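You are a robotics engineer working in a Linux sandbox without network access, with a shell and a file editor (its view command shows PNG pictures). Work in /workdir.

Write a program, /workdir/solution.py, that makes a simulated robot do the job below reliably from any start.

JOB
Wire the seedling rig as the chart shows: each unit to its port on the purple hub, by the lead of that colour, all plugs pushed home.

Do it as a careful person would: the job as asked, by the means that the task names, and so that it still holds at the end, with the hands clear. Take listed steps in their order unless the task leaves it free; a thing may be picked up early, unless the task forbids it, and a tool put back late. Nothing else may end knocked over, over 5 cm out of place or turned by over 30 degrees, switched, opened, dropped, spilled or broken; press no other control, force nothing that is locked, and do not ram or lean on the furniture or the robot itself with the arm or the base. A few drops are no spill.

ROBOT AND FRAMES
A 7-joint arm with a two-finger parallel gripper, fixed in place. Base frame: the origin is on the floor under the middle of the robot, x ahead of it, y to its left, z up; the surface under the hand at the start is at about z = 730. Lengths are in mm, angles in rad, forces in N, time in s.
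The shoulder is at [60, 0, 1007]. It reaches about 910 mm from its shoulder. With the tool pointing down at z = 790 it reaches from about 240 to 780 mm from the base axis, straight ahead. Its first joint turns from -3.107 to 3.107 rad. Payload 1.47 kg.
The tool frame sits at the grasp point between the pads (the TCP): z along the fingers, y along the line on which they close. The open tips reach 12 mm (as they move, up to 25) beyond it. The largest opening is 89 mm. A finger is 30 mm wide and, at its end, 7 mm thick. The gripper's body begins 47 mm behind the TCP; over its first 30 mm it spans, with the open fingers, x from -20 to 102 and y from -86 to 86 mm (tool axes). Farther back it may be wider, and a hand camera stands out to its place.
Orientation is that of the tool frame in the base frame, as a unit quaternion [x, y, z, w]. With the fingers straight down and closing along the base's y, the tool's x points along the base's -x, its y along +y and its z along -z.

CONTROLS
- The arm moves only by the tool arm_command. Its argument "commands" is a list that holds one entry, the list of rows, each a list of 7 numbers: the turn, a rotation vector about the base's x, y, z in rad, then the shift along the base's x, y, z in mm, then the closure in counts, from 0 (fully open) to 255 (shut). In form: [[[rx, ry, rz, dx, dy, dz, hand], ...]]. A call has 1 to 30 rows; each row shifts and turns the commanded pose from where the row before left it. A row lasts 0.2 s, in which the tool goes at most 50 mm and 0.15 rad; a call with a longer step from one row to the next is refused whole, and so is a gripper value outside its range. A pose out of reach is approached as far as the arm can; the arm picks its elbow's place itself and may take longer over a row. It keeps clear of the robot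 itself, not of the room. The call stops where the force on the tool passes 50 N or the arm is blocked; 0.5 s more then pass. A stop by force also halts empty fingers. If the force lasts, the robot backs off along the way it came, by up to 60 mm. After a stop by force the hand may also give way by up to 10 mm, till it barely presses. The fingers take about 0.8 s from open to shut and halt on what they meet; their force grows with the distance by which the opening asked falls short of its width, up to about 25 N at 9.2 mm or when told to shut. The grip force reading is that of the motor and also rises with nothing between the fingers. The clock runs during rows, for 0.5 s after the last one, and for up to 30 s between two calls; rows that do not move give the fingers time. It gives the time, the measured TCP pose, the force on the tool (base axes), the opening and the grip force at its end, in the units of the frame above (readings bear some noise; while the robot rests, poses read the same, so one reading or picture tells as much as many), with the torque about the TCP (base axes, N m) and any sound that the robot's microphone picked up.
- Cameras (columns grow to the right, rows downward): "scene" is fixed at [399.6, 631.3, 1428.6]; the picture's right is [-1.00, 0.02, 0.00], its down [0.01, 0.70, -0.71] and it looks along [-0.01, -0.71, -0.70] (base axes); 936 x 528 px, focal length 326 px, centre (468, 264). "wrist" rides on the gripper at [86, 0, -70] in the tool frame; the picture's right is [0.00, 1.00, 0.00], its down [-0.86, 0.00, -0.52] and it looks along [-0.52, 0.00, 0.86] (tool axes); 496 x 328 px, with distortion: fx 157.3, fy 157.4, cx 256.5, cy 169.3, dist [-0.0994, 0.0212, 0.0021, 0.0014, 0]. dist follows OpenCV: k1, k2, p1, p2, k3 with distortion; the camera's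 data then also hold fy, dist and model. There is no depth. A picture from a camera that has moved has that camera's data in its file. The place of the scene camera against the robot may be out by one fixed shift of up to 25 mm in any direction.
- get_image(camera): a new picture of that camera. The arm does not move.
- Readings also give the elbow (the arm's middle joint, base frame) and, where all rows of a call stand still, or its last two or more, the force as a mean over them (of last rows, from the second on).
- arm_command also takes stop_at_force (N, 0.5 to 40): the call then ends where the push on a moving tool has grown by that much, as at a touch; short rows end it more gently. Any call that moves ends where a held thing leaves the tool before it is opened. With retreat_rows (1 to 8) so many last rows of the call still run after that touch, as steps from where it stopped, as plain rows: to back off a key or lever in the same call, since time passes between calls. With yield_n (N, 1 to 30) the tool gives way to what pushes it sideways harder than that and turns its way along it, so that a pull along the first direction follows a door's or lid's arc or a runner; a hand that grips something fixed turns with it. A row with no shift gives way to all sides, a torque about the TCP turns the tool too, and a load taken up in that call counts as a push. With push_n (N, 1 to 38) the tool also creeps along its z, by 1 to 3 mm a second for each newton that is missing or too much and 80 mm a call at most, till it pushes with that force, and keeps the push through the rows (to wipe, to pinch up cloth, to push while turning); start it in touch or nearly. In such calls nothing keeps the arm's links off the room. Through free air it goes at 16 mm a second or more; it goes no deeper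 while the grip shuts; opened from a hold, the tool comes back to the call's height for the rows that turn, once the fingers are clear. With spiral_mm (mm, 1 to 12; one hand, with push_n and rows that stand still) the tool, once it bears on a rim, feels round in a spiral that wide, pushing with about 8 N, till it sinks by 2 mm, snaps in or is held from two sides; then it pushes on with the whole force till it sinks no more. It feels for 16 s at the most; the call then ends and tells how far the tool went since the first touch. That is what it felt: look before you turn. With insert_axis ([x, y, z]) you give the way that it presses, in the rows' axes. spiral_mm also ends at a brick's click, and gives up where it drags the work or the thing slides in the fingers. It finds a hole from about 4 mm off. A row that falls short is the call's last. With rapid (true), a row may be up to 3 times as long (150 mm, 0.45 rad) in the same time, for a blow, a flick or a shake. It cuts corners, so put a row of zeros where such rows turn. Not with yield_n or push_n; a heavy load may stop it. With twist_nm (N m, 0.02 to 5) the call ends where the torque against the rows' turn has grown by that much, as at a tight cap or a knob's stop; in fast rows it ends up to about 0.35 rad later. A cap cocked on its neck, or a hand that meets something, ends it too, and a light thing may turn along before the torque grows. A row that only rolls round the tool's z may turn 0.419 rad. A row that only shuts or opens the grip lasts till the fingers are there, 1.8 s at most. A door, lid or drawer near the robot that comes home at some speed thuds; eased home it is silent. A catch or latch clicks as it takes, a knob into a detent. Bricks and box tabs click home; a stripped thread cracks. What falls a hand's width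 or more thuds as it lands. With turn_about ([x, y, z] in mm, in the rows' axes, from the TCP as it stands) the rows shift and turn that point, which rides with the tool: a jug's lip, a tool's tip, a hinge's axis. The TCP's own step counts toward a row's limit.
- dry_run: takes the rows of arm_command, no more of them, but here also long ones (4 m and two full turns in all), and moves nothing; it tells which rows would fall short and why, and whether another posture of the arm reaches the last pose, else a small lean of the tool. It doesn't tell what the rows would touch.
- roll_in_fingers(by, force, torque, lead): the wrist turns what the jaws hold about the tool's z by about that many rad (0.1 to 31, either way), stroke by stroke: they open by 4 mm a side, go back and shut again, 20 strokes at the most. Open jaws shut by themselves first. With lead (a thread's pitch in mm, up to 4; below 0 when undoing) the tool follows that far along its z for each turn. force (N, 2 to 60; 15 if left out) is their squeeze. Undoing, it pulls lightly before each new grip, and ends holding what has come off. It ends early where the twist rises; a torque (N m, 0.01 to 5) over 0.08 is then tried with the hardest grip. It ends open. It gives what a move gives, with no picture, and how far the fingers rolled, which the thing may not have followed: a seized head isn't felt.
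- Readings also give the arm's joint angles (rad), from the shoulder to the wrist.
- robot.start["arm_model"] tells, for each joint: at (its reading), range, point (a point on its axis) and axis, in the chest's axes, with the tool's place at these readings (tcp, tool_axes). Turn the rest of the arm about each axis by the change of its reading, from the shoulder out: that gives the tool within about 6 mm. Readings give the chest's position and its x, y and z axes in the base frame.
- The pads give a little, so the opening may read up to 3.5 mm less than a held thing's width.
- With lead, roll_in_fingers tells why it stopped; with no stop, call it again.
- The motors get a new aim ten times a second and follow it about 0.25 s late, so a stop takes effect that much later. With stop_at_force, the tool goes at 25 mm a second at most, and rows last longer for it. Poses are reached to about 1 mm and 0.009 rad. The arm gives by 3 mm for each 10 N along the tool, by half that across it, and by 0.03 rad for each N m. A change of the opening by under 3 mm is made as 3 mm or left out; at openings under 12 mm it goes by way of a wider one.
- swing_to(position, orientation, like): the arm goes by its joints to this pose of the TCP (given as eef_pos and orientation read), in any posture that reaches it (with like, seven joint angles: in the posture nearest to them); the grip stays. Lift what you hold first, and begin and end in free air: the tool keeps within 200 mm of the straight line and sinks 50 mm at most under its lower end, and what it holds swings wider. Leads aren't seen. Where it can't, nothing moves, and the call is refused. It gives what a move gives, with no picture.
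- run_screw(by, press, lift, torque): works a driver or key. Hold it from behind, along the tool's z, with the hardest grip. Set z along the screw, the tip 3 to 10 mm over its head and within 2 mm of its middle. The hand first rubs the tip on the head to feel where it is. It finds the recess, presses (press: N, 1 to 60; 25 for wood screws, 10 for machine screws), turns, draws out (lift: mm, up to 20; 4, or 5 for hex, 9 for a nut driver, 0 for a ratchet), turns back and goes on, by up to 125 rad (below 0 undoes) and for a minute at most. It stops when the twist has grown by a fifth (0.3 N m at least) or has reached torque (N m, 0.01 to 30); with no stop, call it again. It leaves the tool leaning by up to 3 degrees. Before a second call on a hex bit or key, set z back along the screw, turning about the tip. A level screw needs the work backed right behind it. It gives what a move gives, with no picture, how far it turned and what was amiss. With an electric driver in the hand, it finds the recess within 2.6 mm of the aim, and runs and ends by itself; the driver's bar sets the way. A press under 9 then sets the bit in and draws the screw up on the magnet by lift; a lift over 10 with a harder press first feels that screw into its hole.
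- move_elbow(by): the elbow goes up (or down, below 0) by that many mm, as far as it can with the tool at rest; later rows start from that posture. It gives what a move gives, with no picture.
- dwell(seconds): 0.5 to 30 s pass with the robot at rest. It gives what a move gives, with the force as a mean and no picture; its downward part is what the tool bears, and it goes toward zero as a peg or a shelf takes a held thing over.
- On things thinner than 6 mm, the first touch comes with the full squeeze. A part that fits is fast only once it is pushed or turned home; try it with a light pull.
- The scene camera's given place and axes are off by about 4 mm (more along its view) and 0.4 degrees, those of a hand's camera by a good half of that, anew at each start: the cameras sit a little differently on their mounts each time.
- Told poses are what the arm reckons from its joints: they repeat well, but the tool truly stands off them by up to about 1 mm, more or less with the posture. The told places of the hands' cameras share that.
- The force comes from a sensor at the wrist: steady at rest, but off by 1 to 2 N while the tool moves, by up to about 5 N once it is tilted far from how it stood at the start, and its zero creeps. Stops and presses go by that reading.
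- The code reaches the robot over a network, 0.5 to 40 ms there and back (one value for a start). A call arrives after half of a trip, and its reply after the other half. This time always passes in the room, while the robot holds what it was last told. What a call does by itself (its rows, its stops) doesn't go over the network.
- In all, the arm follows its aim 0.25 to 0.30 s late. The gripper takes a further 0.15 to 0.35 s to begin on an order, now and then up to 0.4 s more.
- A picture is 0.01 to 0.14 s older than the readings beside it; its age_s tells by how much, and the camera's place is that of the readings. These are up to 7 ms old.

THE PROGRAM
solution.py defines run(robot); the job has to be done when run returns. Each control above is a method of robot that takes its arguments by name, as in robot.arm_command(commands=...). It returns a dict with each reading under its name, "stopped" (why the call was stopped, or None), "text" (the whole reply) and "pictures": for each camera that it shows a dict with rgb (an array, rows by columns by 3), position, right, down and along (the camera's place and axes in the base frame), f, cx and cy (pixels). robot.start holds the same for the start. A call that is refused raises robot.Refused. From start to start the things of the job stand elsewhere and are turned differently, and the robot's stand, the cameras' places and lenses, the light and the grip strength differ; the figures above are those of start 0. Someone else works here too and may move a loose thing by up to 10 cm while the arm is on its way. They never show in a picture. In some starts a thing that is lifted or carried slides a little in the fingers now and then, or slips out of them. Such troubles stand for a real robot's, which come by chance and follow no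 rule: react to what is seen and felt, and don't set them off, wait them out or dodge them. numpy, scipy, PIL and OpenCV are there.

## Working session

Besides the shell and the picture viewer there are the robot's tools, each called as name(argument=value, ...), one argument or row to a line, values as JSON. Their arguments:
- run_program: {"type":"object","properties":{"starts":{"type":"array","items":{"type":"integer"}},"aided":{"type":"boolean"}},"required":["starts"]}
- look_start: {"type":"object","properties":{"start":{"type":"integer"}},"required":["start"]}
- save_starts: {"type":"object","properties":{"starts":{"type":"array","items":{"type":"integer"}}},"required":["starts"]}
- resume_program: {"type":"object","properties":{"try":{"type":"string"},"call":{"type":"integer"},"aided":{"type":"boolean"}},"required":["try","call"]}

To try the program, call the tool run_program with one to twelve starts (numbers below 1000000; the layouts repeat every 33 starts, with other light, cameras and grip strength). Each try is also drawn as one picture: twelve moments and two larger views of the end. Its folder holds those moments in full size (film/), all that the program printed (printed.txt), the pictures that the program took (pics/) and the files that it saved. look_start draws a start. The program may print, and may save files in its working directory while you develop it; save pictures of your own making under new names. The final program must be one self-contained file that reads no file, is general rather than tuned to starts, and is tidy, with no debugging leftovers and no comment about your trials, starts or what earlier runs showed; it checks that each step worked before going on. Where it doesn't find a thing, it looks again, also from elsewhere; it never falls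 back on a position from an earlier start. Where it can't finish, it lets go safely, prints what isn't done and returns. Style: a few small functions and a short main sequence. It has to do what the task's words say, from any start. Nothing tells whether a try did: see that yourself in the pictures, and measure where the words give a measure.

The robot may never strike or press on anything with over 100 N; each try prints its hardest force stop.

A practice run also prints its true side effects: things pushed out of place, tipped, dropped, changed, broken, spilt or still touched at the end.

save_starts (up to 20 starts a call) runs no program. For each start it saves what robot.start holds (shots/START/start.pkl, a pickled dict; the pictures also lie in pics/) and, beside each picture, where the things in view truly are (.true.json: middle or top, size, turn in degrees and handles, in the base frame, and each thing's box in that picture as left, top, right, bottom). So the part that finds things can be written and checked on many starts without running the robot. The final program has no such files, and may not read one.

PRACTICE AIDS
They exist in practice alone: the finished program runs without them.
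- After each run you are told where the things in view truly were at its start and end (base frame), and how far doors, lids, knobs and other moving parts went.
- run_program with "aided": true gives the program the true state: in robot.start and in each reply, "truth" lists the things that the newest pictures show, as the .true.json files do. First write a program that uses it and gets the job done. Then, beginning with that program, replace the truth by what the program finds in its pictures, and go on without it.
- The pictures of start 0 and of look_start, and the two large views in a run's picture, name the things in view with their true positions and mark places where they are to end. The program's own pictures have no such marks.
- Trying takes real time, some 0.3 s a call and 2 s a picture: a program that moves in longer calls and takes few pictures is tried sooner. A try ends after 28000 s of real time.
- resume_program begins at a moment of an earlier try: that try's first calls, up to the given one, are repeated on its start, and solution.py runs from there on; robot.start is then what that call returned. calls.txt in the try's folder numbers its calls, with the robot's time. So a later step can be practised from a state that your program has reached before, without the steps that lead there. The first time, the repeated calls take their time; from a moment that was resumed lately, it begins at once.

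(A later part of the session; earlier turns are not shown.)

```bash
cd /workdir; wc -l src/*.py; cat b.sh; cat src/10_head.py src/20_arm.py
```

```text
  139 src/10_head.py
  270 src/20_arm.py
  121 src/30_rig.py
  106 src/40_see.py
  165 src/50_plan.py
  427 src/60_work.py
   66 src/dev.py
   21 src/x_collect.py
 1315 total
#!/bin/bash
cd /workdir; python - <<'P'
import glob
parts=[open(f).read().strip('\n') for f in sorted(glob.glob('src/[0-9]*.py'))]
open('solution.py','w').write('\n\n\n'.join(parts+[open('src/dev.py').read()]))
final='\n'.join(l for l in '\n\n\n'.join(parts).split('\n') if not l.endswith('# DEV'))+'\n'
open('final.py','w').write(final)
P
python -m py_compile solution.py final.py; python -m pyflakes final.py 2>/dev/null; wc -l final.py
"""Wire the seedling rig.

The sockets face up and the leads lie flat. A plug is therefore taken with the hand leaning far
over its cord, swung upright and pushed in by feel until it snaps. A plug that can't be taken that
way where it lies is first laid on the free strip of bench in front of the rig.

Once the rig is found, all is reckoned in its frame: x from the row of ports toward the units, y to
the left, z up from the bench. A pose is (x, y, z, heading, lean) of the TCP: the hand camera is on
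the side of the heading, and with a positive lean the fingers point that way.
"""
import itertools
from collections import namedtuple

import cv2
import numpy as np
from scipy.optimize import least_squares
from scipy.spatial.transform import Rotation

# The chart: lead, unit, port.
CHART = [("red", "SOIL", "C"), ("yellow", "LIGHT", "A"), ("green", "TANK", "B"),
         ("white", "FAN", "P1"), ("blue", "AIR", "D"), ("black", "PUMP", "P2")]

# The rig.
BENCH_Z, BOARD, DECK = 730.0, 12.0, 40.0
PORTS = {name: np.array([0.0, 110 - 44 * i, DECK]) for i, name in enumerate("A B C D P1 P2".split())}
UNITS = {name: np.array([91.0, 180 - 72 * i, DECK])
         for i, name in enumerate("SOIL LIGHT AIR TANK PUMP FAN".split())}
SOCKETS = {**PORTS, **UNITS}

# A plug: the radius and length of its body, the length of its strain relief, the radius of its
# cord and the length of its pin.
RADIUS, BODY, RELIEF, CORD = 6.0, 26.0, 10.0, 1.75
PIN = {"red": 14.0, "yellow": 14.0, "green": 14.0, "blue": 14.0, "white": 10.0, "black": 10.0}
Plug = namedtuple("Plug", "place heading score")

# How a colour differs from the bench's (see shades), and the share of that which greys reach too.
HUES = {"red": (0.69, 0.24, 0.05), "yellow": (-0.02, -0.55, 0.05), "green": (-0.83, -0.21, 0.15),
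        "blue": (-0.42, 0.77, 0.4), "grey": (-0.16, 0.28, 0.0)}

# The hand, in the tool frame.
TIP, HALF_PAD = 24.3, 15.0
HAND = np.array([(x, side * y, z) for side in (-1, 0, 1) for x, y, z in [
    (18, 27, -20), (-18, 27, -20), (10, 65, -55), (-10, 65, -55), (24, 45, -47), (-24, 45, -47),
    (-55, 25, -80), (-55, 25, -120), (100, 14, -66), (112, 14, -86), (79, 14, -78),
    (37, 45, -150), (-37, 45, -150)]], float)
FINGERS = np.array(list(itertools.product((-HALF_PAD, 0, HALF_PAD), (-20, -12, 0, 12, 20), (TIP, 14, 4))))

# The leans for taking a plug that is to be pushed in, best first, and how far behind its middle it is held.
LEANS, BEHIND = np.radians([58, 52, 45, 38, 30]), 8.5

# The openings with which the fingers come and go, and with which they slip in beside a plug.
OPEN, NARROW = 24.0, 17.0

# The middle of the free strip of bench, and the height from which a lead hangs clear of it.
STRIP, HANG = -130.0, 440.0

# A plug that still bears more than this force after its snap has a cord under its shoulder.
STIFF = 15.5

UP = np.array([0.0, 0.0, 1.0])

# Where the pin taps for a socket's hole, ahead and aside of its place. Plugs tend to lean one way in the grip.
TAPS = sorted(((1.6 * a + 0.8 * (b % 2) + 0.5, 1.4 * b) for a in range(-4, 5) for b in range(-2, 3)),
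              key=lambda spot: np.hypot(spot[0] - 0.9, 2 * spot[1]))[:28]


class Trouble(Exception):
    """A step that could not be done as planned."""


class Lost(Trouble):
    """A plug that is nowhere to be taken."""


class Gone(Trouble):
    """A plug that no longer stands in its socket."""


def toward(heading):
    return np.array([np.cos(heading), np.sin(heading), 0.0])


def wrap(angle):
    return (angle + np.pi) % (2 * np.pi) - np.pi


def turn(vector):
    return Rotation.from_rotvec(vector).as_matrix()


def axes_of(pose):
    """The tool's axes (as columns) at a pose."""
    out, c, s = toward(pose[3]), np.cos(pose[4]), np.sin(pose[4])
    return np.column_stack([c * out + s * UP, [out[1], -out[0], 0.0], s * out - c * UP])


def pose_with(point, place, heading, lean):
    """The pose that brings a point of the tool frame to a place."""
    pose = np.array([0.0, 0.0, 0.0, heading, lean])
    pose[:3] = place - axes_of(pose) @ point
    return pose


def raised(pose, by):
    return pose + [0, 0, by, 0, 0]


def frame_of(pose):
    return pose[:3], axes_of(pose)


def steps(start, poses, stride=35.0):
    """The way from a (place, axes) through some poses, cut into rows. Each turn goes the short way."""
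    way = [start]
    for pose in poses:
        place, axes = way[-1]
        shift, spin = pose[:3] - place, Rotation.from_matrix(axes_of(pose) @ axes.T).as_rotvec()
        count = int(max(np.linalg.norm(shift) / stride, np.linalg.norm(spin) / 0.14)) + 1
        way += [(place + share * shift, turn(share * spin) @ axes) for share in np.arange(1, count + 1) / count]
    return way[1:]


def ground(points, reach=0.0):
    """The height of the highest part of the rig within reach of each point."""
    x, y = points[..., 0], np.abs(points[..., 1])
    height = np.zeros(x.shape)
    for front, back, side, top in [(-53, 137, 222, BOARD), (-37, 19, 141, DECK), (63, 135, 208, DECK),
                                   (110, 135, 205, 84)]:
        height[(x > front - reach) & (x < back + reach) & (y < side + reach)] = top
    return height


def headroom(points, reach=0.0):
    """How far each point is above the rig, the bench and the leaning chart behind the rig."""
    behind = points[..., 0] + reach - 150
    chart = np.where((behind > 0) & (np.abs(points[..., 1]) < 340 + reach), np.minimum(2 * behind, 290), 0)
    return points[..., 2] - np.maximum(ground(points, reach), chart)


class Chain:
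    """The arm's joints. Postures come in batches, so that many can be tried at once."""

    def __init__(self, start, origin, frame):
        model, chest = start["arm_model"], np.array(start["chest position"])
        self.zero, self.limits = np.array(model["at"]), np.array(model["range"])
        self.limits[1:4] = [(-1.0, 1.7), (-2.9, 2.9), (0.55, 3.0)]
        self.points = (np.array(model["point"]) + chest - origin) @ frame
        self.axes = np.array(model["axis"]) @ frame
        self.axes /= np.linalg.norm(self.axes, axis=1)[:, None]
        self.tcp = (np.array(model["tcp"]) + chest - origin) @ frame
        self.tool = frame.T @ np.array(model["tool_axes"]).T
        self.shoulder, self.yaw = self.points[0], np.arctan2(frame[1, 0], frame[0, 0])
        self.pole = (np.array([-100.0, 175.0, 0.0]) - origin) @ frame

    def forward(self, postures):
        """The TCP, the tool's axes, and a point and the axis of each joint."""
        count = len(postures)
        turns = turn((self.axes * (postures - self.zero)[..., None]).reshape(-1, 3)).reshape(count, 7, 3, 3)
        axes, shift, points, ways = np.tile(np.eye(3), (count, 1, 1)), np.zeros((count, 3)), [], []
        for i in range(7):
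            points.append(axes @ self.points[i] + shift)
            ways.append(axes @ self.axes[i])
            axes = axes @ turns[:, i]
            shift = points[-1] - axes @ self.points[i]
        return axes @ self.tcp + shift, axes @ self.tool, np.stack(points, 1), np.stack(ways, 1)

    def approach(self, postures, place, goal, rounds):
        """Least joint motion toward a place and axes, as the arm itself moves. Also tells who got there."""
        for _ in range(rounds):
            tcp, tool, points, ways = self.forward(postures)
            spin = Rotation.from_matrix(goal @ tool.transpose(0, 2, 1)).as_rotvec()
            error = np.hstack([(place - tcp) / 300, spin])
            jacobian = np.concatenate([np.cross(ways, tcp[:, None] - points) / 300, ways], 2)
            square = jacobian.transpose(0, 2, 1) @ jacobian + 3e-4 * np.eye(6)
            change = (jacobian @ np.linalg.solve(square, error[..., None]))[..., 0]
            change /= np.maximum(1, np.abs(change).max(1) / 0.5)[:, None]
            postures = np.clip(postures + change, *self.limits.T)
        return postures, np.linalg.norm(error, axis=1) < 0.004

    def ease(self, postures):
        """How far (rad) each posture is from a joint's end; below 0 if the arm would hit something."""
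        tcp, tool, points, _ = self.forward(postures)
        hand = tcp[:, None] + HAND @ tool.transpose(0, 2, 1)
        wrist = np.stack([points[:, 5], points[:, 6], tcp - 250 * tool[:, :, 2]], 1)
        clear = (headroom(hand, 4).min(1) > 8) & (headroom(wrist, 50).min(1) > 70) & (points[:, 3, 2] > self.shoulder[2])
        for parts, gap in ((hand, 120), (wrist, 150)):
            off = parts - self.shoulder
            off[..., 2] = np.maximum(off[..., 2] - 40, 0)
            clear &= np.linalg.norm(off, axis=2).min(1) > gap
        parts = np.concatenate([hand, wrist, points[:, 3:4]], 1)
        clear &= np.linalg.norm((parts - self.pole)[..., :2], axis=2).min(1) > 130
        room = np.minimum(postures - self.limits[:, 0], self.limits[:, 1] - postures).min(1)
        return np.where(clear, room, -1.0)

    def follow(self, postures, way, least=0.0):
        """Where each posture at a way's first pose ends along it, and its least ease on it."""
        postures, ease = postures.copy(), np.ones(len(postures))
        for place, axes in steps(frame_of(way[0]), way[1:]):
            alive = np.flatnonzero(ease > least)
            if not len(alive):
                break
            after, reached = self.approach(postures[alive], place, axes, 3)
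            smooth = reached & (np.abs(after - postures[alive]).max(1) < 0.45)
            ease[alive] = np.minimum(ease[alive], np.where(smooth, self.ease(after), -1.0))
            postures[alive] = after
        return postures, ease

    def postures(self, pose, present):
        """A spread of postures that reach a pose."""
        out = pose[:3] - 200 * axes_of(pose)[:, 2] - self.shoulder
        bearing = np.arctan2(out[1], out[0]) + self.yaw
        seeds = [(bearing - elbow, 0.3, elbow, 2.0, roll, bend, spin) for elbow, roll, bend, spin
                 in itertools.product((-0.6, 0, 0.6), (-1.4, 0, 1.4), (-0.7, 1.0), (-2.0, 0, 2.0))]
        found, reached = self.approach(np.array([present] + seeds), *frame_of(pose), 25)
        found = found[reached & (self.ease(found) > 0.05) & (np.abs(found[:, 2]) < 1.6)]
        return found[np.unique(np.round(found[:, [2, 4, 6]] / (0.3, 2, 2)), axis=0, return_index=True)[1]]


class Arm:
    """The robot's controls, in the frame of the rig."""

    def __init__(self, robot):
        self.robot, self.state, self.closure, self.snapped, self.pops = robot, robot.start, 0, False, 0
        self.mount, self.tint = np.zeros(6), np.zeros(3)
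        self.set_frame(BENCH_Z * UP, 0.0)

    def set_frame(self, origin, yaw):
        self.origin, self.frame = origin, turn(yaw * UP)
        self.chain = Chain(self.robot.start, origin, self.frame)
        self.aim = self.place, self.axes

    @property
    def place(self):
        return (np.array(self.state["eef_pos"]) - self.origin) @ self.frame

    @property
    def axes(self):
        return self.frame.T @ Rotation.from_quat(self.state["orientation"]).as_matrix()

    @property
    def pose(self):
        axes = self.axes
        return np.array([*self.place, np.arctan2(axes[0, 1], -axes[1, 1]), np.arctan2(axes[2, 0], -axes[2, 2])])

    @property
    def outward(self):
        """The level direction from the shoulder to the TCP."""
        off = (self.place - self.chain.shoulder)[:2]
        return off / np.linalg.norm(off)

    @property
    def posture(self):
        return np.array(self.state["joint angles"])

    @property
    def force(self):
        return np.array(self.state.get("mean force", self.state["ft_force"])) @ self.frame

    @property
    def width(self):
        return self.state["grip_width"]

    def listen(self, reply):
        """A plug snaps as it goes home, and pops as it comes out."""
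        self.snapped |= "snap" in str(reply.get("heard"))
        self.pops += str(reply.get("heard")).count("pop")

    def take(self, reply):
        self.state = reply
        self.listen(reply)
        if reply["stopped"]:
            self.aim = self.place, self.axes

    def rows(self, moves, **options):
        """Send (turn, shift) steps. Tells whether they all ran."""
        for first in range(0, len(moves), 30):
            rows = []
            for spin, shift in moves[first:first + 30]:
                self.aim = self.aim[0] + shift, turn(spin) @ self.aim[1]
                rows.append([*map(float, self.frame @ spin), *map(float, self.frame @ shift), self.closure])
            self.take(self.robot.arm_command(commands=[rows], **options))
            if self.state["stopped"]:
                return False
        return True

    def shift(self, by, count=1, **options):
        return self.rows([(np.zeros(3), np.asarray(by, float) / count)] * count, **options)

    def rest(self, count=2, **options):
        return self.shift([0, 0, 0], count, **options)

    def open_to(self, width):
        self.closure = int(round(255 * (1 - width / 89)))
        self.rest(1)

    def go(self, *poses, stride=35.0, **options):
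        """Move along straight lines. Tells whether the move ran to its end."""
        way = [self.aim, *steps(self.aim, poses, stride)]
        return self.rows([(Rotation.from_matrix(b[1] @ a[1].T).as_rotvec(), b[0] - a[0])
                          for a, b in zip(way, way[1:])], **options)

    def settle(self, pose):
        """Take out the last millimetre."""
        for _ in range(3):
            spin, shift = Rotation.from_matrix(axes_of(pose) @ self.axes.T).as_rotvec(), pose[:3] - self.place
            if np.linalg.norm(shift) > 8 or np.linalg.norm(spin) > 0.1:
                raise Trouble("the hand is not where it was sent")
            if np.linalg.norm(shift) < 0.5 and np.linalg.norm(spin) < 0.008:
                return
            self.rows([(0.8 * spin, 0.8 * shift)])

    def swing(self, posture):
        """Go to a posture by the joints. Tells whether the move ran to its end."""
        tcp, tool = (part[0] for part in self.chain.forward(posture[None])[:2])
        self.take(self.robot.swing_to(position=(self.origin + self.frame @ tcp).tolist(), like=posture.tolist(),
                                      orientation=Rotation.from_matrix(self.frame @ tool).as_quat().tolist()))
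        if not self.state["stopped"]:
            self.aim = tcp, tool
        return not self.state["stopped"]

    def look(self):
        reply = self.robot.get_image(camera="wrist")
        self.listen(reply)
        return View(reply["pictures"]["wrist"], self.origin, self.frame, self.mount)


def lowest(pose):
    """The height of the hand's lowest point at a pose."""
    parts = np.vstack([HAND, [(HALF_PAD, 0, TIP), (-HALF_PAD, 0, TIP)]])
    return pose[2] + (parts @ axes_of(pose)[2]).min()


def aloft(pose, height=135.0):
    """The pose, raised if need be till the hand clears the plugs and cords that stand on the rig."""
    return raised(pose, max(0.0, height - lowest(pose)))


def strain(postures, ease):
    """The cost of postures that have the elbow aside or come near a joint's end."""
    return 0.3 * np.abs(postures[:, 2]) + 4 * np.maximum(0.35 - ease, 0)


def best_posture(arm, pose):
    """The best (cost, posture) for a pose, or None."""
    found = arm.chain.postures(pose, arm.posture)
    if not len(found):
        return None
    cost = 0.15 * np.abs(found - arm.posture).max(1) + strain(found, arm.chain.ease(found))
    return cost.min(), found[cost.argmin()]


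def routes(chain, ends):
    """Each (lift, postures) that joins two (pose, posture) ends by swings that stay above the cords."""
    for lift, perched in itertools.product((0, 60, 140, 240), (False, True)):
        first, last = (chain.follow(posture[None], [pose, raised(pose, lift)], -9)[0][0] if lift else posture
                       for pose, posture in ends)
        perch = (first + last) / 2
        perch[1:4] = (-0.1, 0.0, 1.6)
        route = [first, perch, last] if perched else [first, last]
        between = np.vstack([np.linspace(a, b, 14)[1:] for a, b in zip(route, route[1:])])
        tcp, tool = chain.forward(between)[:2]
        hand = tcp[:, None] + np.vstack([HAND, TIP * UP]) @ tool.transpose(0, 2, 1)
        if hand[..., 2].min() > 115 and headroom(hand, 20).min() > 30 and chain.ease(between[3:]).min() > -1:
            yield lift, route[1:]


def travel(arm, pose, posture):
    """Bring the empty hand to a pose that is aloft, in the given posture."""
    for attempt in range(5):
        if lowest(arm.pose) < 130:
            arm.go(aloft(arm.pose))
        found = routes(arm.chain, ((arm.pose, arm.posture), (pose, posture)))
        lift, route = next(itertools.islice(found, attempt % 3, None), (0, []))
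        try:
            if not route:
                arm.go(np.r_[(arm.place + (-60, 0, 400)) / 2, arm.pose[3], 0.0])
                continue
            if lift:
                arm.go(raised(arm.pose, lift))
            if not all(arm.swing(stage) for stage in route):
                continue
        except arm.robot.Refused:
            continue
        if np.linalg.norm(arm.place - pose[:3]) < 3 or arm.go(pose) and np.linalg.norm(arm.place - pose[:3]) < 5:
            return
    raise Trouble("the arm found no way there")


def look_at(arm, spot, height=250.0, headings=None):
    """A picture from above a spot."""
    options = []
    for lean in (0.2, 0.5, 0.8):
        for heading in np.arange(8) * np.pi / 4 if headings is None else headings:
            eye = np.array([*spot[:2], height]) - toward(heading) * height * np.tan(lean - 0.2) * 0.8
            pose = aloft(pose_with(np.array([86.0, 0, -70]), eye, heading, lean))
            found = best_posture(arm, pose)
            if found:
                options.append((found[0] + lean, pose, found[1]))
        if options:
            break
    for _, pose, posture in sorted(options, key=lambda option: option[0])[:3]:
        try:
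            travel(arm, pose, posture)
            return arm.look()
        except Trouble:
            continue
    raise Trouble("the camera can't get there")
```

```bash
cd /workdir; cat src/50_plan.py
```

```text
# A move is planned in stages. A stage is a function that gives, for the pose before it, the ways
# through it, best first. A way is a list of poses. The posture is the one above the pick.
Plan = namedtuple("Plan", "plug posture pick stages")


def hold_point(lean):
    """The middle of the line along which the pads hold a plug that was taken from the bench."""
    ahead, _, up = axes_of([0, 0, 0, 0, lean])
    corner, above = np.array([-np.copysign(HALF_PAD, lean), 0, TIP]), RADIUS - 1.3
    return corner + above * up + above / np.tan(2 * lean) * ahead


def taking(plug, lean):
    """The pose in which the fingers are about a lying plug."""
    behind = BEHIND if lean in LEANS else 0.0
    return pose_with(hold_point(lean), plug.place - behind * toward(plug.heading), plug.heading, lean)


def seating(name, heading, lean):
    """The pose in which a plug that was taken with a lean is home in a socket."""
    front = hold_point(lean) + (BEHIND + BODY / 2) * axes_of([0, 0, 0, 0, lean])[0]
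    return pose_with(front, SOCKETS[name], heading, lean - np.pi / 2)


def gripping(name, heading, lean):
    """The pose in which the fingers are well about a plug that stands in a socket, and clear of the deck."""
    corner = SOCKETS[name] - HALF_PAD * toward(heading) + (7 - 2 * HALF_PAD * np.sin(lean)) * UP
    return pose_with(np.array([-HALF_PAD, 0, TIP]), corner, heading, lean)


def has_room(pose, seated):
    """Whether the hand is clear of the rig, and of the plugs that stand in some of its sockets."""
    axes = axes_of(pose)
    for name, height in itertools.product(seated, (5, 20, BODY + RELIEF)):
        x, y, z = (SOCKETS[name] + height * UP - pose[:3]) @ axes
        wide = np.interp(z, (-150, -55, -25, 5, TIP), (45, 65, 26, 25, 19))
        if z < TIP + 8 and abs(x) < np.interp(z, (-80, -15), (45, 23)) and abs(y) < wide + 7:
            return False
        if np.linalg.norm([x - 96, y, z + 80]) < 35:
            return False
    return headroom(pose[:3] + HAND @ axes.T, 4).min() > 8


def fits(pick, seated):
    """Whether the fingers get down to where a plug lies."""
    return has_room(pick, seated) and headroom(pick[:3] + FINGERS @ axes_of(pick).T, 3).min() > -1


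def hoisting(landing, facing=np.pi):
    """The stage that lifts a whole lead clear of the others and trails its loose end to a place on the strip."""
    def ways(pose):
        side, y = np.sign(landing[1]), landing[1]
        turns = [wrap(facing + skew - pose[3]) + laps * np.pi for skew in (-1.5, -0.8, 0.8, 1.5) for laps in (-2, 0, 2)]
        options = itertools.product(sorted(turns, key=abs)[:8], (0.0, 0.6), (0.0, 0.5, -0.6))
        for by, share, lean in sorted(options, key=lambda option: np.abs(option) @ (0.4, 2, 1)):
            x, heading = STRIP + 55 * min(np.cos(pose[3] + by), 0), pose[3] + by
            hang = np.array([x, y + side * 80, HANG, heading, lean])
            top = np.r_[pose[:2] + share * (hang - pose)[:2], HANG, pose[3] + by / 2, lean]
            yield [raised(pose, 15), top, hang, np.array([x, y + side * 20, HANG - 110, heading, lean]),
                   np.array([x, y - side * 240, HANG - 210, heading, lean])]
    return ways


def lifting(name):
    """The stage that lifts a plug whose cord is fast. It starts toward the socket, so that the cord gets slack."""
    def ways(pose):
        for lean in (pose[4], 0.0):
            high = aloft(np.r_[pose[:4], lean])
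            high[:2] += 0.35 * ((-90, SOCKETS[name][1]) - pose[:2])
            yield [raised(pose, 15), high]
    return ways


def lane(name):
    """The y in front of the rig from which a cord is brought to a socket."""
    y = SOCKETS[name][1]
    return y if name in PORTS else np.clip(1.7 * y, -230, 230) * (abs(y) > 50)


def entering(name, homes):
    """The stage that ends with the plug home in a socket. The cord is laid to the side that it leaves the hand by."""
    def ways(pose):
        for home in sorted(homes, key=lambda home: abs(wrap(home[3] - pose[3])) > 2):
            aside = np.array([0, -25 * np.sign(np.sin(home[3])), 0, 0, 0])
            for front, lean in ((-90, 0.0), (-90, home[4]), (-10, 0.0)):
                yield [aloft(np.array([front, lane(name), 0, home[3], lean])) + aside, aloft(home) + aside,
                       raised(home, 55) + aside / 2, home]
    return ways


def placing(goals, lean):
    """The stage that ends with the plug lying at one of some goals. The hand stays low unless the rig is near."""
    def ways(pose):
        for goal in goals:
            down = taking(goal, lean)
            near = ground(np.linspace(pose[:3], down[:3], 12), 90).max() == DECK
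            up, back = (aloft(end, 135 if near else 40) for end in (pose, down - [*50 * toward(goal.heading), 0, 0]))
            yield [raised(pose, 15), up, back, raised(down, 14), down]
    return ways


def find_way(chain, postures, ease, pose, stages, margin=0.1):
    """The number of the best of some postures to go through the stages, and its way through each; or None."""
    if not stages:
        return strain(postures, ease).argmin(), []
    tries = 0
    for way in stages[0](pose):
        after, left = chain.follow(postures, [pose, *way])
        left = np.minimum(left, ease)
        alive = np.flatnonzero(left > margin)
        if len(alive):
            found, tries = find_way(chain, after[alive], left[alive], way[-1], stages[1:], margin), tries + 1
            if found:
                return alive[found[0]], [way, *found[1]]
            if tries == 12:
                break
    return None


def plan_from(arm, plug, pick, stages):
    """The plan to come down to a pick and go on through some stages, or None."""
    starts = arm.chain.postures(aloft(pick), arm.posture)
    found = find_way(arm.chain, starts, np.ones(len(starts)), aloft(pick), [lambda _: [[pick]], *stages])
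    return found and Plan(plug, starts[found[0]], pick, stages)


def plan_plugging(arm, plug, name, seated, landing):
    """How to take a plug where it lies and bring it into a socket, or None. The first plug of a lead
    comes with a landing for the other. The hand is skewed so that the cord need not pass the pin."""
    start, y = (lifting(name), lane(name)) if landing is None else (hoisting(landing), landing[1])
    skews = np.copysign(1, y - SOCKETS[name][1]) * np.array([0.55, 0.3, 0.85, 1.2, -0.3, -0.55, -0.85, -1.2])
    for lean in LEANS if name in PORTS else LEANS[:3]:
        pick = taking(plug, lean)
        if fits(pick, seated):
            homes = [seating(name, np.pi + skew, lean) for skew in skews]
            homes = [home for home in homes if has_room(home, seated) and len(arm.chain.postures(home, arm.posture))]
            plan = homes and plan_from(arm, plug, pick, [start, entering(name, homes)])
            if plan:
                return plan
    return None


def free_places(arm, sight, plug, anchor, least=50):
    """Places on the strip to lay a plug, best first. It is to point about away from where its cord comes from."""
    places = []
    for x, y in itertools.product((STRIP - 25, STRIP, STRIP + 25), range(-390, 400, 30)):
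        place = np.array([x, y, RADIUS])
        trail = (place - (plug.place if anchor is None else anchor))[:2]
        moved, span = np.linalg.norm(place - plug.place), np.linalg.norm(trail)
        if moved > least and (anchor is None or 250 < span < 315):
            heading, reach = np.arctan2(trail[1], trail[0]), np.linalg.norm((place - arm.chain.shoulder)[:2])
            cost = (20 * sight.mess(place, heading, range(-40, 40, 4), range(-30, 31, 4))
                    + moved / 300 + max(reach - 400, 0) / 80 + abs(x - STRIP) / 60)
            places += [(cost + abs(by) / 2, Plug(place, wrap(heading + by), 1.0)) for by in (0, -0.7, 0.7, -1.4, 1.4)]
    return [place for _, place in sorted(places, key=lambda entry: entry[0])][:40]


def plan_shifting(arm, plug, goals, seated):
    """How to take a plug or a cord with a nearly upright hand and lay it at one of the goals; or None."""
    for lean in (0.3, -0.3, -0.7, 0.7):
        pick = taking(plug, lean)
        plan = fits(pick, seated) and plan_from(arm, plug, pick, [placing(goals, lean)])
        if plan:
            return plan
    return None
```

```bash
cd /workdir; cat src/60_work.py
```

```text
def let_go(arm, by=30.0):
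    """Open the fingers, draw them back along themselves and rise."""
    arm.open_to(OPEN)
    back = arm.pose - [*by * arm.axes[:, 2], 0, 0]
    arm.go(back, aloft(back), stride=20)


def come_down(arm, pick):
    """Lower the nearly shut fingers till they touch. Returns how far above the pick that is."""
    arm.open_to(NARROW)
    arm.go(raised(pick, 15))
    arm.settle(raised(pick, 15))
    arm.rows([(np.zeros(3), -by * UP) for by in [3] * 3 + [1] * 10], stop_at_force=3)
    note("touch", np.round(arm.place - pick[:3], 2).tolist())  # DEV
    return arm.place[2] - pick[2]


def holds_plug(arm):
    return arm.closure == 255 and abs(arm.width - 2 * RADIUS) < 1.5


def take(arm, colour, plan):
    """Take a lying plug as planned: a last look from close by, then feel for the bench and shut the fingers."""
    travel(arm, aloft(plan.pick), plan.posture)
    arm.go(raised(plan.pick, 50))
    plug = Sight(arm, arm.look()).fit(colour, plan.plug.place)
    note("close", fmt(plug), truth_near(arm, colour, plug.place))  # DEV
    if plug.score < 0.6 or abs(wrap(plug.heading - plan.plug.heading)) > 0.3:
        raise Trouble("the plug doesn't lie where it did")
    pick = taking(plug, plan.pick[4])
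    high = come_down(arm, pick)
    if high > (1.2 if pick[4] in LEANS else 6):
        raise Trouble("something lies under the fingers")
    arm.shift([*(pick[:3] - arm.place)[:2], 1.5 if high < 1.2 else 0.0])
    arm.open_to(0)
    if not holds_plug(arm):
        raise Trouble("the fingers did not shut on the plug alone")


def take_cord(arm, plan):
    travel(arm, aloft(plan.pick), plan.posture)
    come_down(arm, plan.pick)
    arm.open_to(0)
    note("cord", arm.width)  # DEV
    if not 0.5 < arm.width < 5 * CORD:
        raise Trouble("the fingers did not shut on the cord alone")


def carry(arm, *poses):
    """Move with a plug or, guarding against a snag, with a cord in the fingers."""
    width, guard = arm.width, {} if holds_plug(arm) else {"stop_at_force": 9}
    if not arm.go(*poses, stride=25, **guard) or arm.width < width / 2:
        raise Trouble("the lead was lost or caught on the way")


def carry_through(arm, stages):
    """Carry the held plug through some stages, each planned anew. Stops short of the last pose and returns it."""
    for i in range(len(stages)):
        found = find_way(arm.chain, arm.posture[None], np.ones(1), arm.pose, stages[i:], 0.01)
        if not found:
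            raise Trouble("the arm can't bring the plug there")
        way = found[1][0]
        if len(way) == 5 and way[1][2] == HANG:  # DEV
            carry(arm, *way[:3]); arm.robot.get_image(camera="scene"); note("hang", np.round(arm.pose, 1).tolist(), len(LOG) - 1, truth_high(arm)); way = way[3:]  # DEV
        carry(arm, *(way if i + 1 < len(stages) else way[:-1]))
    return way[-1]


def put_back(arm, y):
    """Bring the held plug down over the strip till it touches."""
    def ways(pose):
        for x, heading in itertools.product((STRIP, STRIP + 30), (pose[3], np.pi / 2, -np.pi / 2)):
            over = np.array([x, y, 170, heading, 0.0])
            yield [raised(pose, 20), aloft(pose), over, raised(over, -80), raised(over, -130)]
    arm.go(carry_through(arm, [ways]), stride=5, stop_at_force=3)


def tap(arm, spot):
    """Go over a spot and come down till the pin touches. Returns how far below the spot the TCP then is."""
    off = spot - arm.place
    arm.rows([(np.zeros(3), max(off[2] + 2, 0) * UP), (np.zeros(3), off * (1, 1, 0))])
    arm.shift((spot[2] - 6 - arm.place[2]) * UP, max(int(arm.place[2] - spot[2]) + 6, 1), stop_at_force=3)
    note("tap", np.round(arm.place - spot, 2).tolist())  # DEV
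    if arm.width < RADIUS:
        raise Trouble("the plug slipped out of the fingers")
    return spot[2] - arm.place[2]


def push(arm, zero, force, floor):
    """Push down in small steps, giving way sideways, up to a force, a height or the snap. Returns the last force."""
    for _ in range(45):
        load = arm.force - zero
        note("push", np.round(arm.pose, 2).tolist(), np.round(load, 1).tolist(), "left", round(arm.place[2] - floor, 1))  # DEV
        if arm.snapped or load[2] > force or arm.place[2] < floor:
            break
        arm.shift([*np.clip(0.2 * load[:2] - 0.15 * arm.outward, -0.8, 0.8), -1.3 if np.linalg.norm(load[:2]) < 2 else -0.5])
    return load[2]


def relax(arm, zero):
    """Give way to the load on the hand."""
    for _ in range(4):
        load = arm.force - zero
        if np.linalg.norm(load) > 2:
            arm.shift(load * (0.2, 0.2, 0.35))


def sweep(arm, rim, reach):
    """Draw the pin out from a socket's hole and round it, just above the deck, to push cords away."""
    ring = [rim + reach * toward(arm.pose[3] + angle) for angle in np.linspace(0, 2 * np.pi, 13)]
    way = np.array([arm.place, arm.place + 5 * UP, rim + 5 * UP, rim, *ring])
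    way[1:, 2] += 0.6
    arm.rows([(np.zeros(3), step) for step in np.diff(way, axis=0)], stop_at_force=5)
    note("sweep", reach, np.round(arm.place - rim, 1).tolist(), bool(arm.state["stopped"]))  # DEV


def insert(arm, home, depth, reach):
    """Feel for the socket with the pin, sweeping round it first if there is a reach, and push. Returns the last force."""
    ahead, aside, rim = toward(home[3]), toward(home[3] + np.pi / 2), home[:3] + depth * UP
    hover = raised(home, depth + 7) + [*6.5 * aside, 0, 0]
    carry(arm, hover)
    arm.settle(hover)
    arm.rest(3)
    arm.look(); note("hover", len(LOG) - 1, np.round(home[3:], 2).tolist(), truth_held(arm, home, depth))  # DEV
    zero, deck, arm.snapped = arm.force, tap(arm, rim + 6.5 * aside), False
    note("deck", round(deck, 1))  # DEV
    if abs(deck) > 4.5:
        raise Trouble("the plug sits wrong in the fingers, or something lies on the socket")
    rim[2] -= deck
    if reach:
        sweep(arm, rim, reach)
    for a, b in TAPS:
        if tap(arm, rim + a * ahead + b * aside) > 0.7:
            push(arm, zero, 8, rim[2] - depth - 2)
            if arm.place[2] < rim[2] - 2.8:
                force = push(arm, zero, 20, rim[2] - depth - 2)
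                relax(arm, zero)
                return force
            relax(arm, zero)
    raise Trouble("the pin did not find the hole")


def regrip(arm, name):
    """Take a new hold of a plug whose pin is in a socket, once a nudge has shown that it is."""
    aside, before = toward(arm.pose[3] + np.pi / 2), arm.force
    arm.shift(3 * aside)
    held = (before - arm.force) @ aside > 2
    note("nudge", round((before - arm.force) @ aside, 1))  # DEV
    arm.shift(-3 * aside)
    if not held:
        raise Trouble("the pin is not in the hole")
    arm.open_to(NARROW)
    off = gripping(name, *arm.pose[3:])[:3] - arm.place
    arm.shift(off - (off @ aside) * aside, 3)
    arm.open_to(0)
    note("regrip", arm.width)  # DEV
    if arm.width < RADIUS:
        raise Trouble("the plug did not stay in the socket")


def draw_out(arm):
    """Pull the held plug out of its socket. Its pop is no mishap."""
    pops = arm.pops
    arm.shift(20 * UP, 5)
    arm.pops = pops


def plug_in(arm, name, home, depth):
    """Push the held plug home from above its socket, and let go. Tells whether it snapped in.
    One that goes in stiffly is drawn out again, and the cord that was under it is swept aside."""
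    for reach in (0, 10, 13, 16):
        force = insert(arm, home, depth, reach)
        if arm.snapped and force < STIFF:
            break
        regrip(arm, name)
        if not arm.snapped:
            zero = arm.force
            force = push(arm, zero, 20, arm.place[2] - 6.5)
            relax(arm, zero)
        if arm.snapped and force < STIFF or reach == 16:
            break
        home = raised(arm.pose, -2.5)
        draw_out(arm)
    let_go(arm)
    return arm.snapped


def hover_over(arm, name, stages):
    """Bring the upright hand over a plug that stands in a socket, so that it can go on through the stages for a pose."""
    for heading in (0.0, 0.5, -0.5, 1.2, -1.2):
        home = gripping(name, heading, 0.0)
        plan = plan_from(arm, None, home, stages(home))
        if plan:
            travel(arm, aloft(home), plan.posture)
            arm.go(raised(home, 45))
            arm.settle(raised(home, 45))
            return plan
    raise Trouble("the hand can't get at the socket")


def press_home(arm, name):
    """Press on a plug that stands in a socket, with the fingertips behind its body. Tells whether it snapped in."""
    hover_over(arm, name, lambda home: [])
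    for out in (8, 13):
        over = pose_with(TIP * UP, SOCKETS[name] + (BODY + out) * UP, arm.pose[3], 0.0)
        arm.go(over, stop_at_force=12)
        arm.settle(over)
        arm.rest(3)
        zero, arm.snapped = arm.force, False
        arm.open_to(0)
        note("press", name, arm.width, np.round(arm.force - zero, 1).tolist())  # DEV
        if arm.width < 2:
            raise Gone("no plug stands in the socket")
        if arm.width < 2 * RADIUS - 1.5:
            break
        arm.open_to(OPEN)
    push(arm, zero, 30, SOCKETS[name][2] + BODY + TIP - 4)
    relax(arm, zero)
    return arm.snapped


class Job:
    """Which lead stands in which socket, which of those were not heard to snap in, and where loose
    plugs were last seen or tried."""

    TOUR = [(-80, 300), (-80, -300), (-90, 0), (60, 320), (60, -320), (-100, 160), (-100, -160), (-60, 470), (-60, -450)]

    def __init__(self, arm):
        self.arm, self.seated, self.unsure = arm, {}, set()
        self.hints, self.tried = {colour: [] for colour in PIN}, []

    def survey(self):
        for spot in self.TOUR[:2]:
            sight = Sight(self.arm, look_at(self.arm, spot, 270, (0, 0.4, -0.4)))
            for colour in PIN:
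                self.hints[colour] += [plug.place for plug in sight.plugs(colour, np.array([*spot, 0]), 250)[:2]]

    def end_of(self, colour):
        """The socket that holds a plug of a lead, or None."""
        return next((name for name, lead in self.seated.items() if lead == colour), None)

    def forget(self, name):
        self.seated.pop(name, None)
        self.unsure.discard(name)

    def tries(self, plug, within=8):
        return sum(np.linalg.norm(plug.place - place) < within for place in self.tried)

    def sights(self, spots):
        """A sight of each spot that the camera gets to and hasn't just been at."""
        seen = []
        for spot in (np.array([*spot[:2], 0.0]) for spot in spots):
            if all(np.linalg.norm(spot - other) > 70 for other in seen):
                seen.append(spot)
                try:
                    yield spot, Sight(self.arm, look_at(self.arm, spot, 250, (0, 0.5, -0.5)))
                except Trouble:
                    continue

    def search(self, colour):
        """A sight and the loose plugs of a lead in it."""
        anchor = SOCKETS.get(self.end_of(colour))
        for spot, sight in self.sights(self.hints[colour] + self.TOUR[:None if anchor is None else 3]):
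            plugs = [plug for plug in sight.plugs(colour, spot, 200)
                     if anchor is None or not sight.behind(plug.place, anchor)][:2 if anchor is None else 1]
            note("search", colour, len(LOG) - 1, np.round(spot[:2]).tolist(), [fmt(plug) for plug in plugs], truth_all(self.arm, colour))  # DEV
            if plugs:
                self.hints[colour] = [plug.place for plug in plugs]
                return sight, plugs
        raise Lost("no loose plug was found")

    def landing(self, colour, name):
        """Where on the strip to lay the loose end of a lead whose other end goes to a socket."""
        others = [place for lead, places in self.hints.items() if lead != colour for place in places] + self.tried[-1:]
        spots = [np.array([STRIP, (SOCKETS[name][1] if name in PORTS else 0) + side * 260, RADIUS]) for side in (-1, 1)]
        return min(spots, key=lambda spot: abs(spot[1]) / 150 + sum(np.linalg.norm(spot - place) < 75 for place in others))

    def connect(self, colour, name, stages, back):
        """Carry the held plug into a socket. If that fails, it is put back on the strip at a given y."""
        arm = self.arm
        try:
            home = carry_through(arm, stages)
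            self.seated[name] = colour
            self.unsure.add(name)
            if plug_in(arm, name, home, PIN[colour]):
                self.unsure.remove(name)
        except Trouble:
            if arm.closure == 255 and arm.width > RADIUS:
                self.forget(name)
                self.hints[colour] = [np.array([STRIP, back, RADIUS])]
                put_back(arm, back)
            raise
        if list(self.seated.values()).count(colour) == 2:
            self.hints[colour] = []

    def lay_down(self, colour, plan):
        """Carry what is held to the end of a plan, and leave it there."""
        down = carry_through(self.arm, plan.stages)
        note("to", np.round(down, 1).tolist())  # DEV
        self.arm.go(down, stride=2, stop_at_force=3)
        self.hints[colour] = [down[:3]]
        let_go(self.arm, 10)

    def advance(self, colour, name, may_shift):
        """Plug in a loose plug of a lead, or else shift it to a better place."""
        arm, (sight, plugs), anchor = self.arm, self.search(colour), SOCKETS.get(self.end_of(colour))
        mess = lambda plug: sight.mess(plug.place, plug.heading, range(-22, 10, 3), (-17, -13, -9, 9, 13, 17))
        plugs.sort(key=lambda plug: self.tries(plug) + mess(plug))
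        landing = self.landing(colour, name) if anchor is None else None
        for plug in plugs:
            plan = self.tries(plug) == 0 and plan_plugging(arm, plug, name, self.seated, landing)
            if plan:
                note("PLAN", colour, name, fmt(plug), "lean", round(np.degrees(plan.pick[4])), "mess", round(mess(plug), 2), "land", 0 if landing is None else landing[1])  # DEV
                self.tried.append(plug.place)
                take(arm, colour, plan)
                self.hints[colour] = [landing if anchor is None else plug.place]
                return self.connect(colour, name, plan.stages, SOCKETS[name][1] if anchor is None else plug.place[1])
        for plug in (plug for plug in plugs if may_shift and self.tries(plug) < 2):
            goals = free_places(arm, sight, plug, anchor)
            good = (goal for goal in goals[:12] if plan_plugging(arm, goal, name, self.seated, landing))
            plan = plan_shifting(arm, plug, list(itertools.islice(good, 3)) + goals, self.seated)
            if plan:
                note("SHIFT", colour, name, fmt(plug), "lean", round(np.degrees(plan.pick[4])), "mess", round(mess(plug), 2))  # DEV
                self.tried.append(plug.place)
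                take(arm, colour, plan)
                return self.lay_down(colour, plan)
        raise Lost("no plug can be taken")

    def drag(self, colour):
        """Take a loose lead by its cord and draw it along the strip, so that its plugs come to lie apart."""
        arm = self.arm
        for spot, sight in self.sights(self.hints[colour] + self.TOUR):
            for cord in sight.cords(colour, spot, 200)[:16]:
                goals = free_places(arm, sight, cord, None, 300)
                plan = not self.tries(cord, 40) and plan_shifting(arm, cord, goals, self.seated)
                if plan:
                    note("DRAG", colour, len(LOG) - 1, fmt(cord))  # DEV
                    self.tried.append(cord.place)
                    take_cord(arm, plan)
                    return self.lay_down(colour, plan)
        raise Lost("no part of the lead can be taken")

    def replug(self, name):
        """Draw a plug out and plug it in again. If the other end is loose, that is laid on the strip in between."""
        arm, colour = self.arm, self.seated[name]
        landing, loose = self.landing(colour, name), list(self.seated.values()).count(colour) == 1
        note("DRAW OUT", colour, name, landing[1], loose)  # DEV
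        hoist = [hoisting(landing, 0.0)] if loose else []
        plan = hover_over(arm, name, lambda home: [*hoist, entering(name, [home])])
        arm.go(plan.pick, stride=8, stop_at_force=8)
        higher = arm.place[2] - plan.pick[2]
        note("higher", round(higher, 1))  # DEV
        if higher > 13:
            raise Trouble("something is in the way of the hand")
        arm.open_to(0)
        if arm.width < 2:
            self.forget(name)
        if not holds_plug(arm):
            raise Trouble("the fingers did not shut on the plug alone")
        self.unsure.add(name)
        self.hints[colour] = [landing] if loose else []
        draw_out(arm)
        self.connect(colour, name, [*hoist, entering(name, [raised(plan.pick, higher)])], SOCKETS[name][1])

    def mend(self):
        """Press on the plugs that may not be home, and after a pop on the others, till the one that came out is found."""
        arm = self.arm
        for name in reversed(list(self.seated)):
            if name in self.unsure or arm.pops:
                note("MEND", name)  # DEV
                try:
                    found = press_home(arm, name)
                except Gone:
                    found = self.seated.pop(name)
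                except Trouble:
                    found = False
                let_go(arm)
                if found:
                    arm.pops -= name not in self.unsure
                    self.unsure.discard(name)
        arm.pops = 0

    def step(self, colour, name, idle):
        """Do one thing toward having a lead's plug home in a socket."""
        if name in self.seated:
            return self.replug(name)
        try:
            self.advance(colour, name, idle % 4 < 3)
        except Lost:
            note("LOST", colour)  # DEV
            self.replug(self.end_of(colour)) if self.end_of(colour) else self.drag(colour)

    def wire(self, colour, unit, port):
        """Try for a while to plug in both ends of a lead."""
        idle, self.tried, again = 0, [], [name for name in (port, unit) if name in self.unsure]
        for _ in range(10):
            to_do, done = [name for name in (port, unit) if name not in self.seated], len(self.seated)
            if not to_do and not again:
                return
            try:
                self.step(colour, to_do[0] if to_do else again.pop(), idle)
            except Lost:
                return
            except Trouble as trouble:
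                note("TROUBLE", colour, trouble)  # DEV
                let_go(self.arm, 10)
            idle = 0 if len(self.seated) > done else idle + 1
            self.mend()


def run(robot):
    arm = Arm(robot)
    job = Job(arm)
    arm.open_to(OPEN)
    try:
        find_rig(arm)
        measure_rig(arm)
        job.survey()
        for colour, unit, port in 3 * CHART:
            if all(name in job.seated and name not in job.unsure for name in (port, unit)): continue  # DEV
            job.wire(colour, unit, port)
            look_at(arm, (20, 0), 280, (0, .3, -.3)); note("OVERVIEW", colour, len(LOG) - 1)  # DEV
        look_at(arm, (0, 0), 400)
    except Trouble as trouble:
        print("Stopped:", trouble)
    missing = [name for name in SOCKETS if name not in job.seated or name in job.unsure]
    print("Not home: " + ", ".join(missing) if missing else "All twelve plugs are home.")
```

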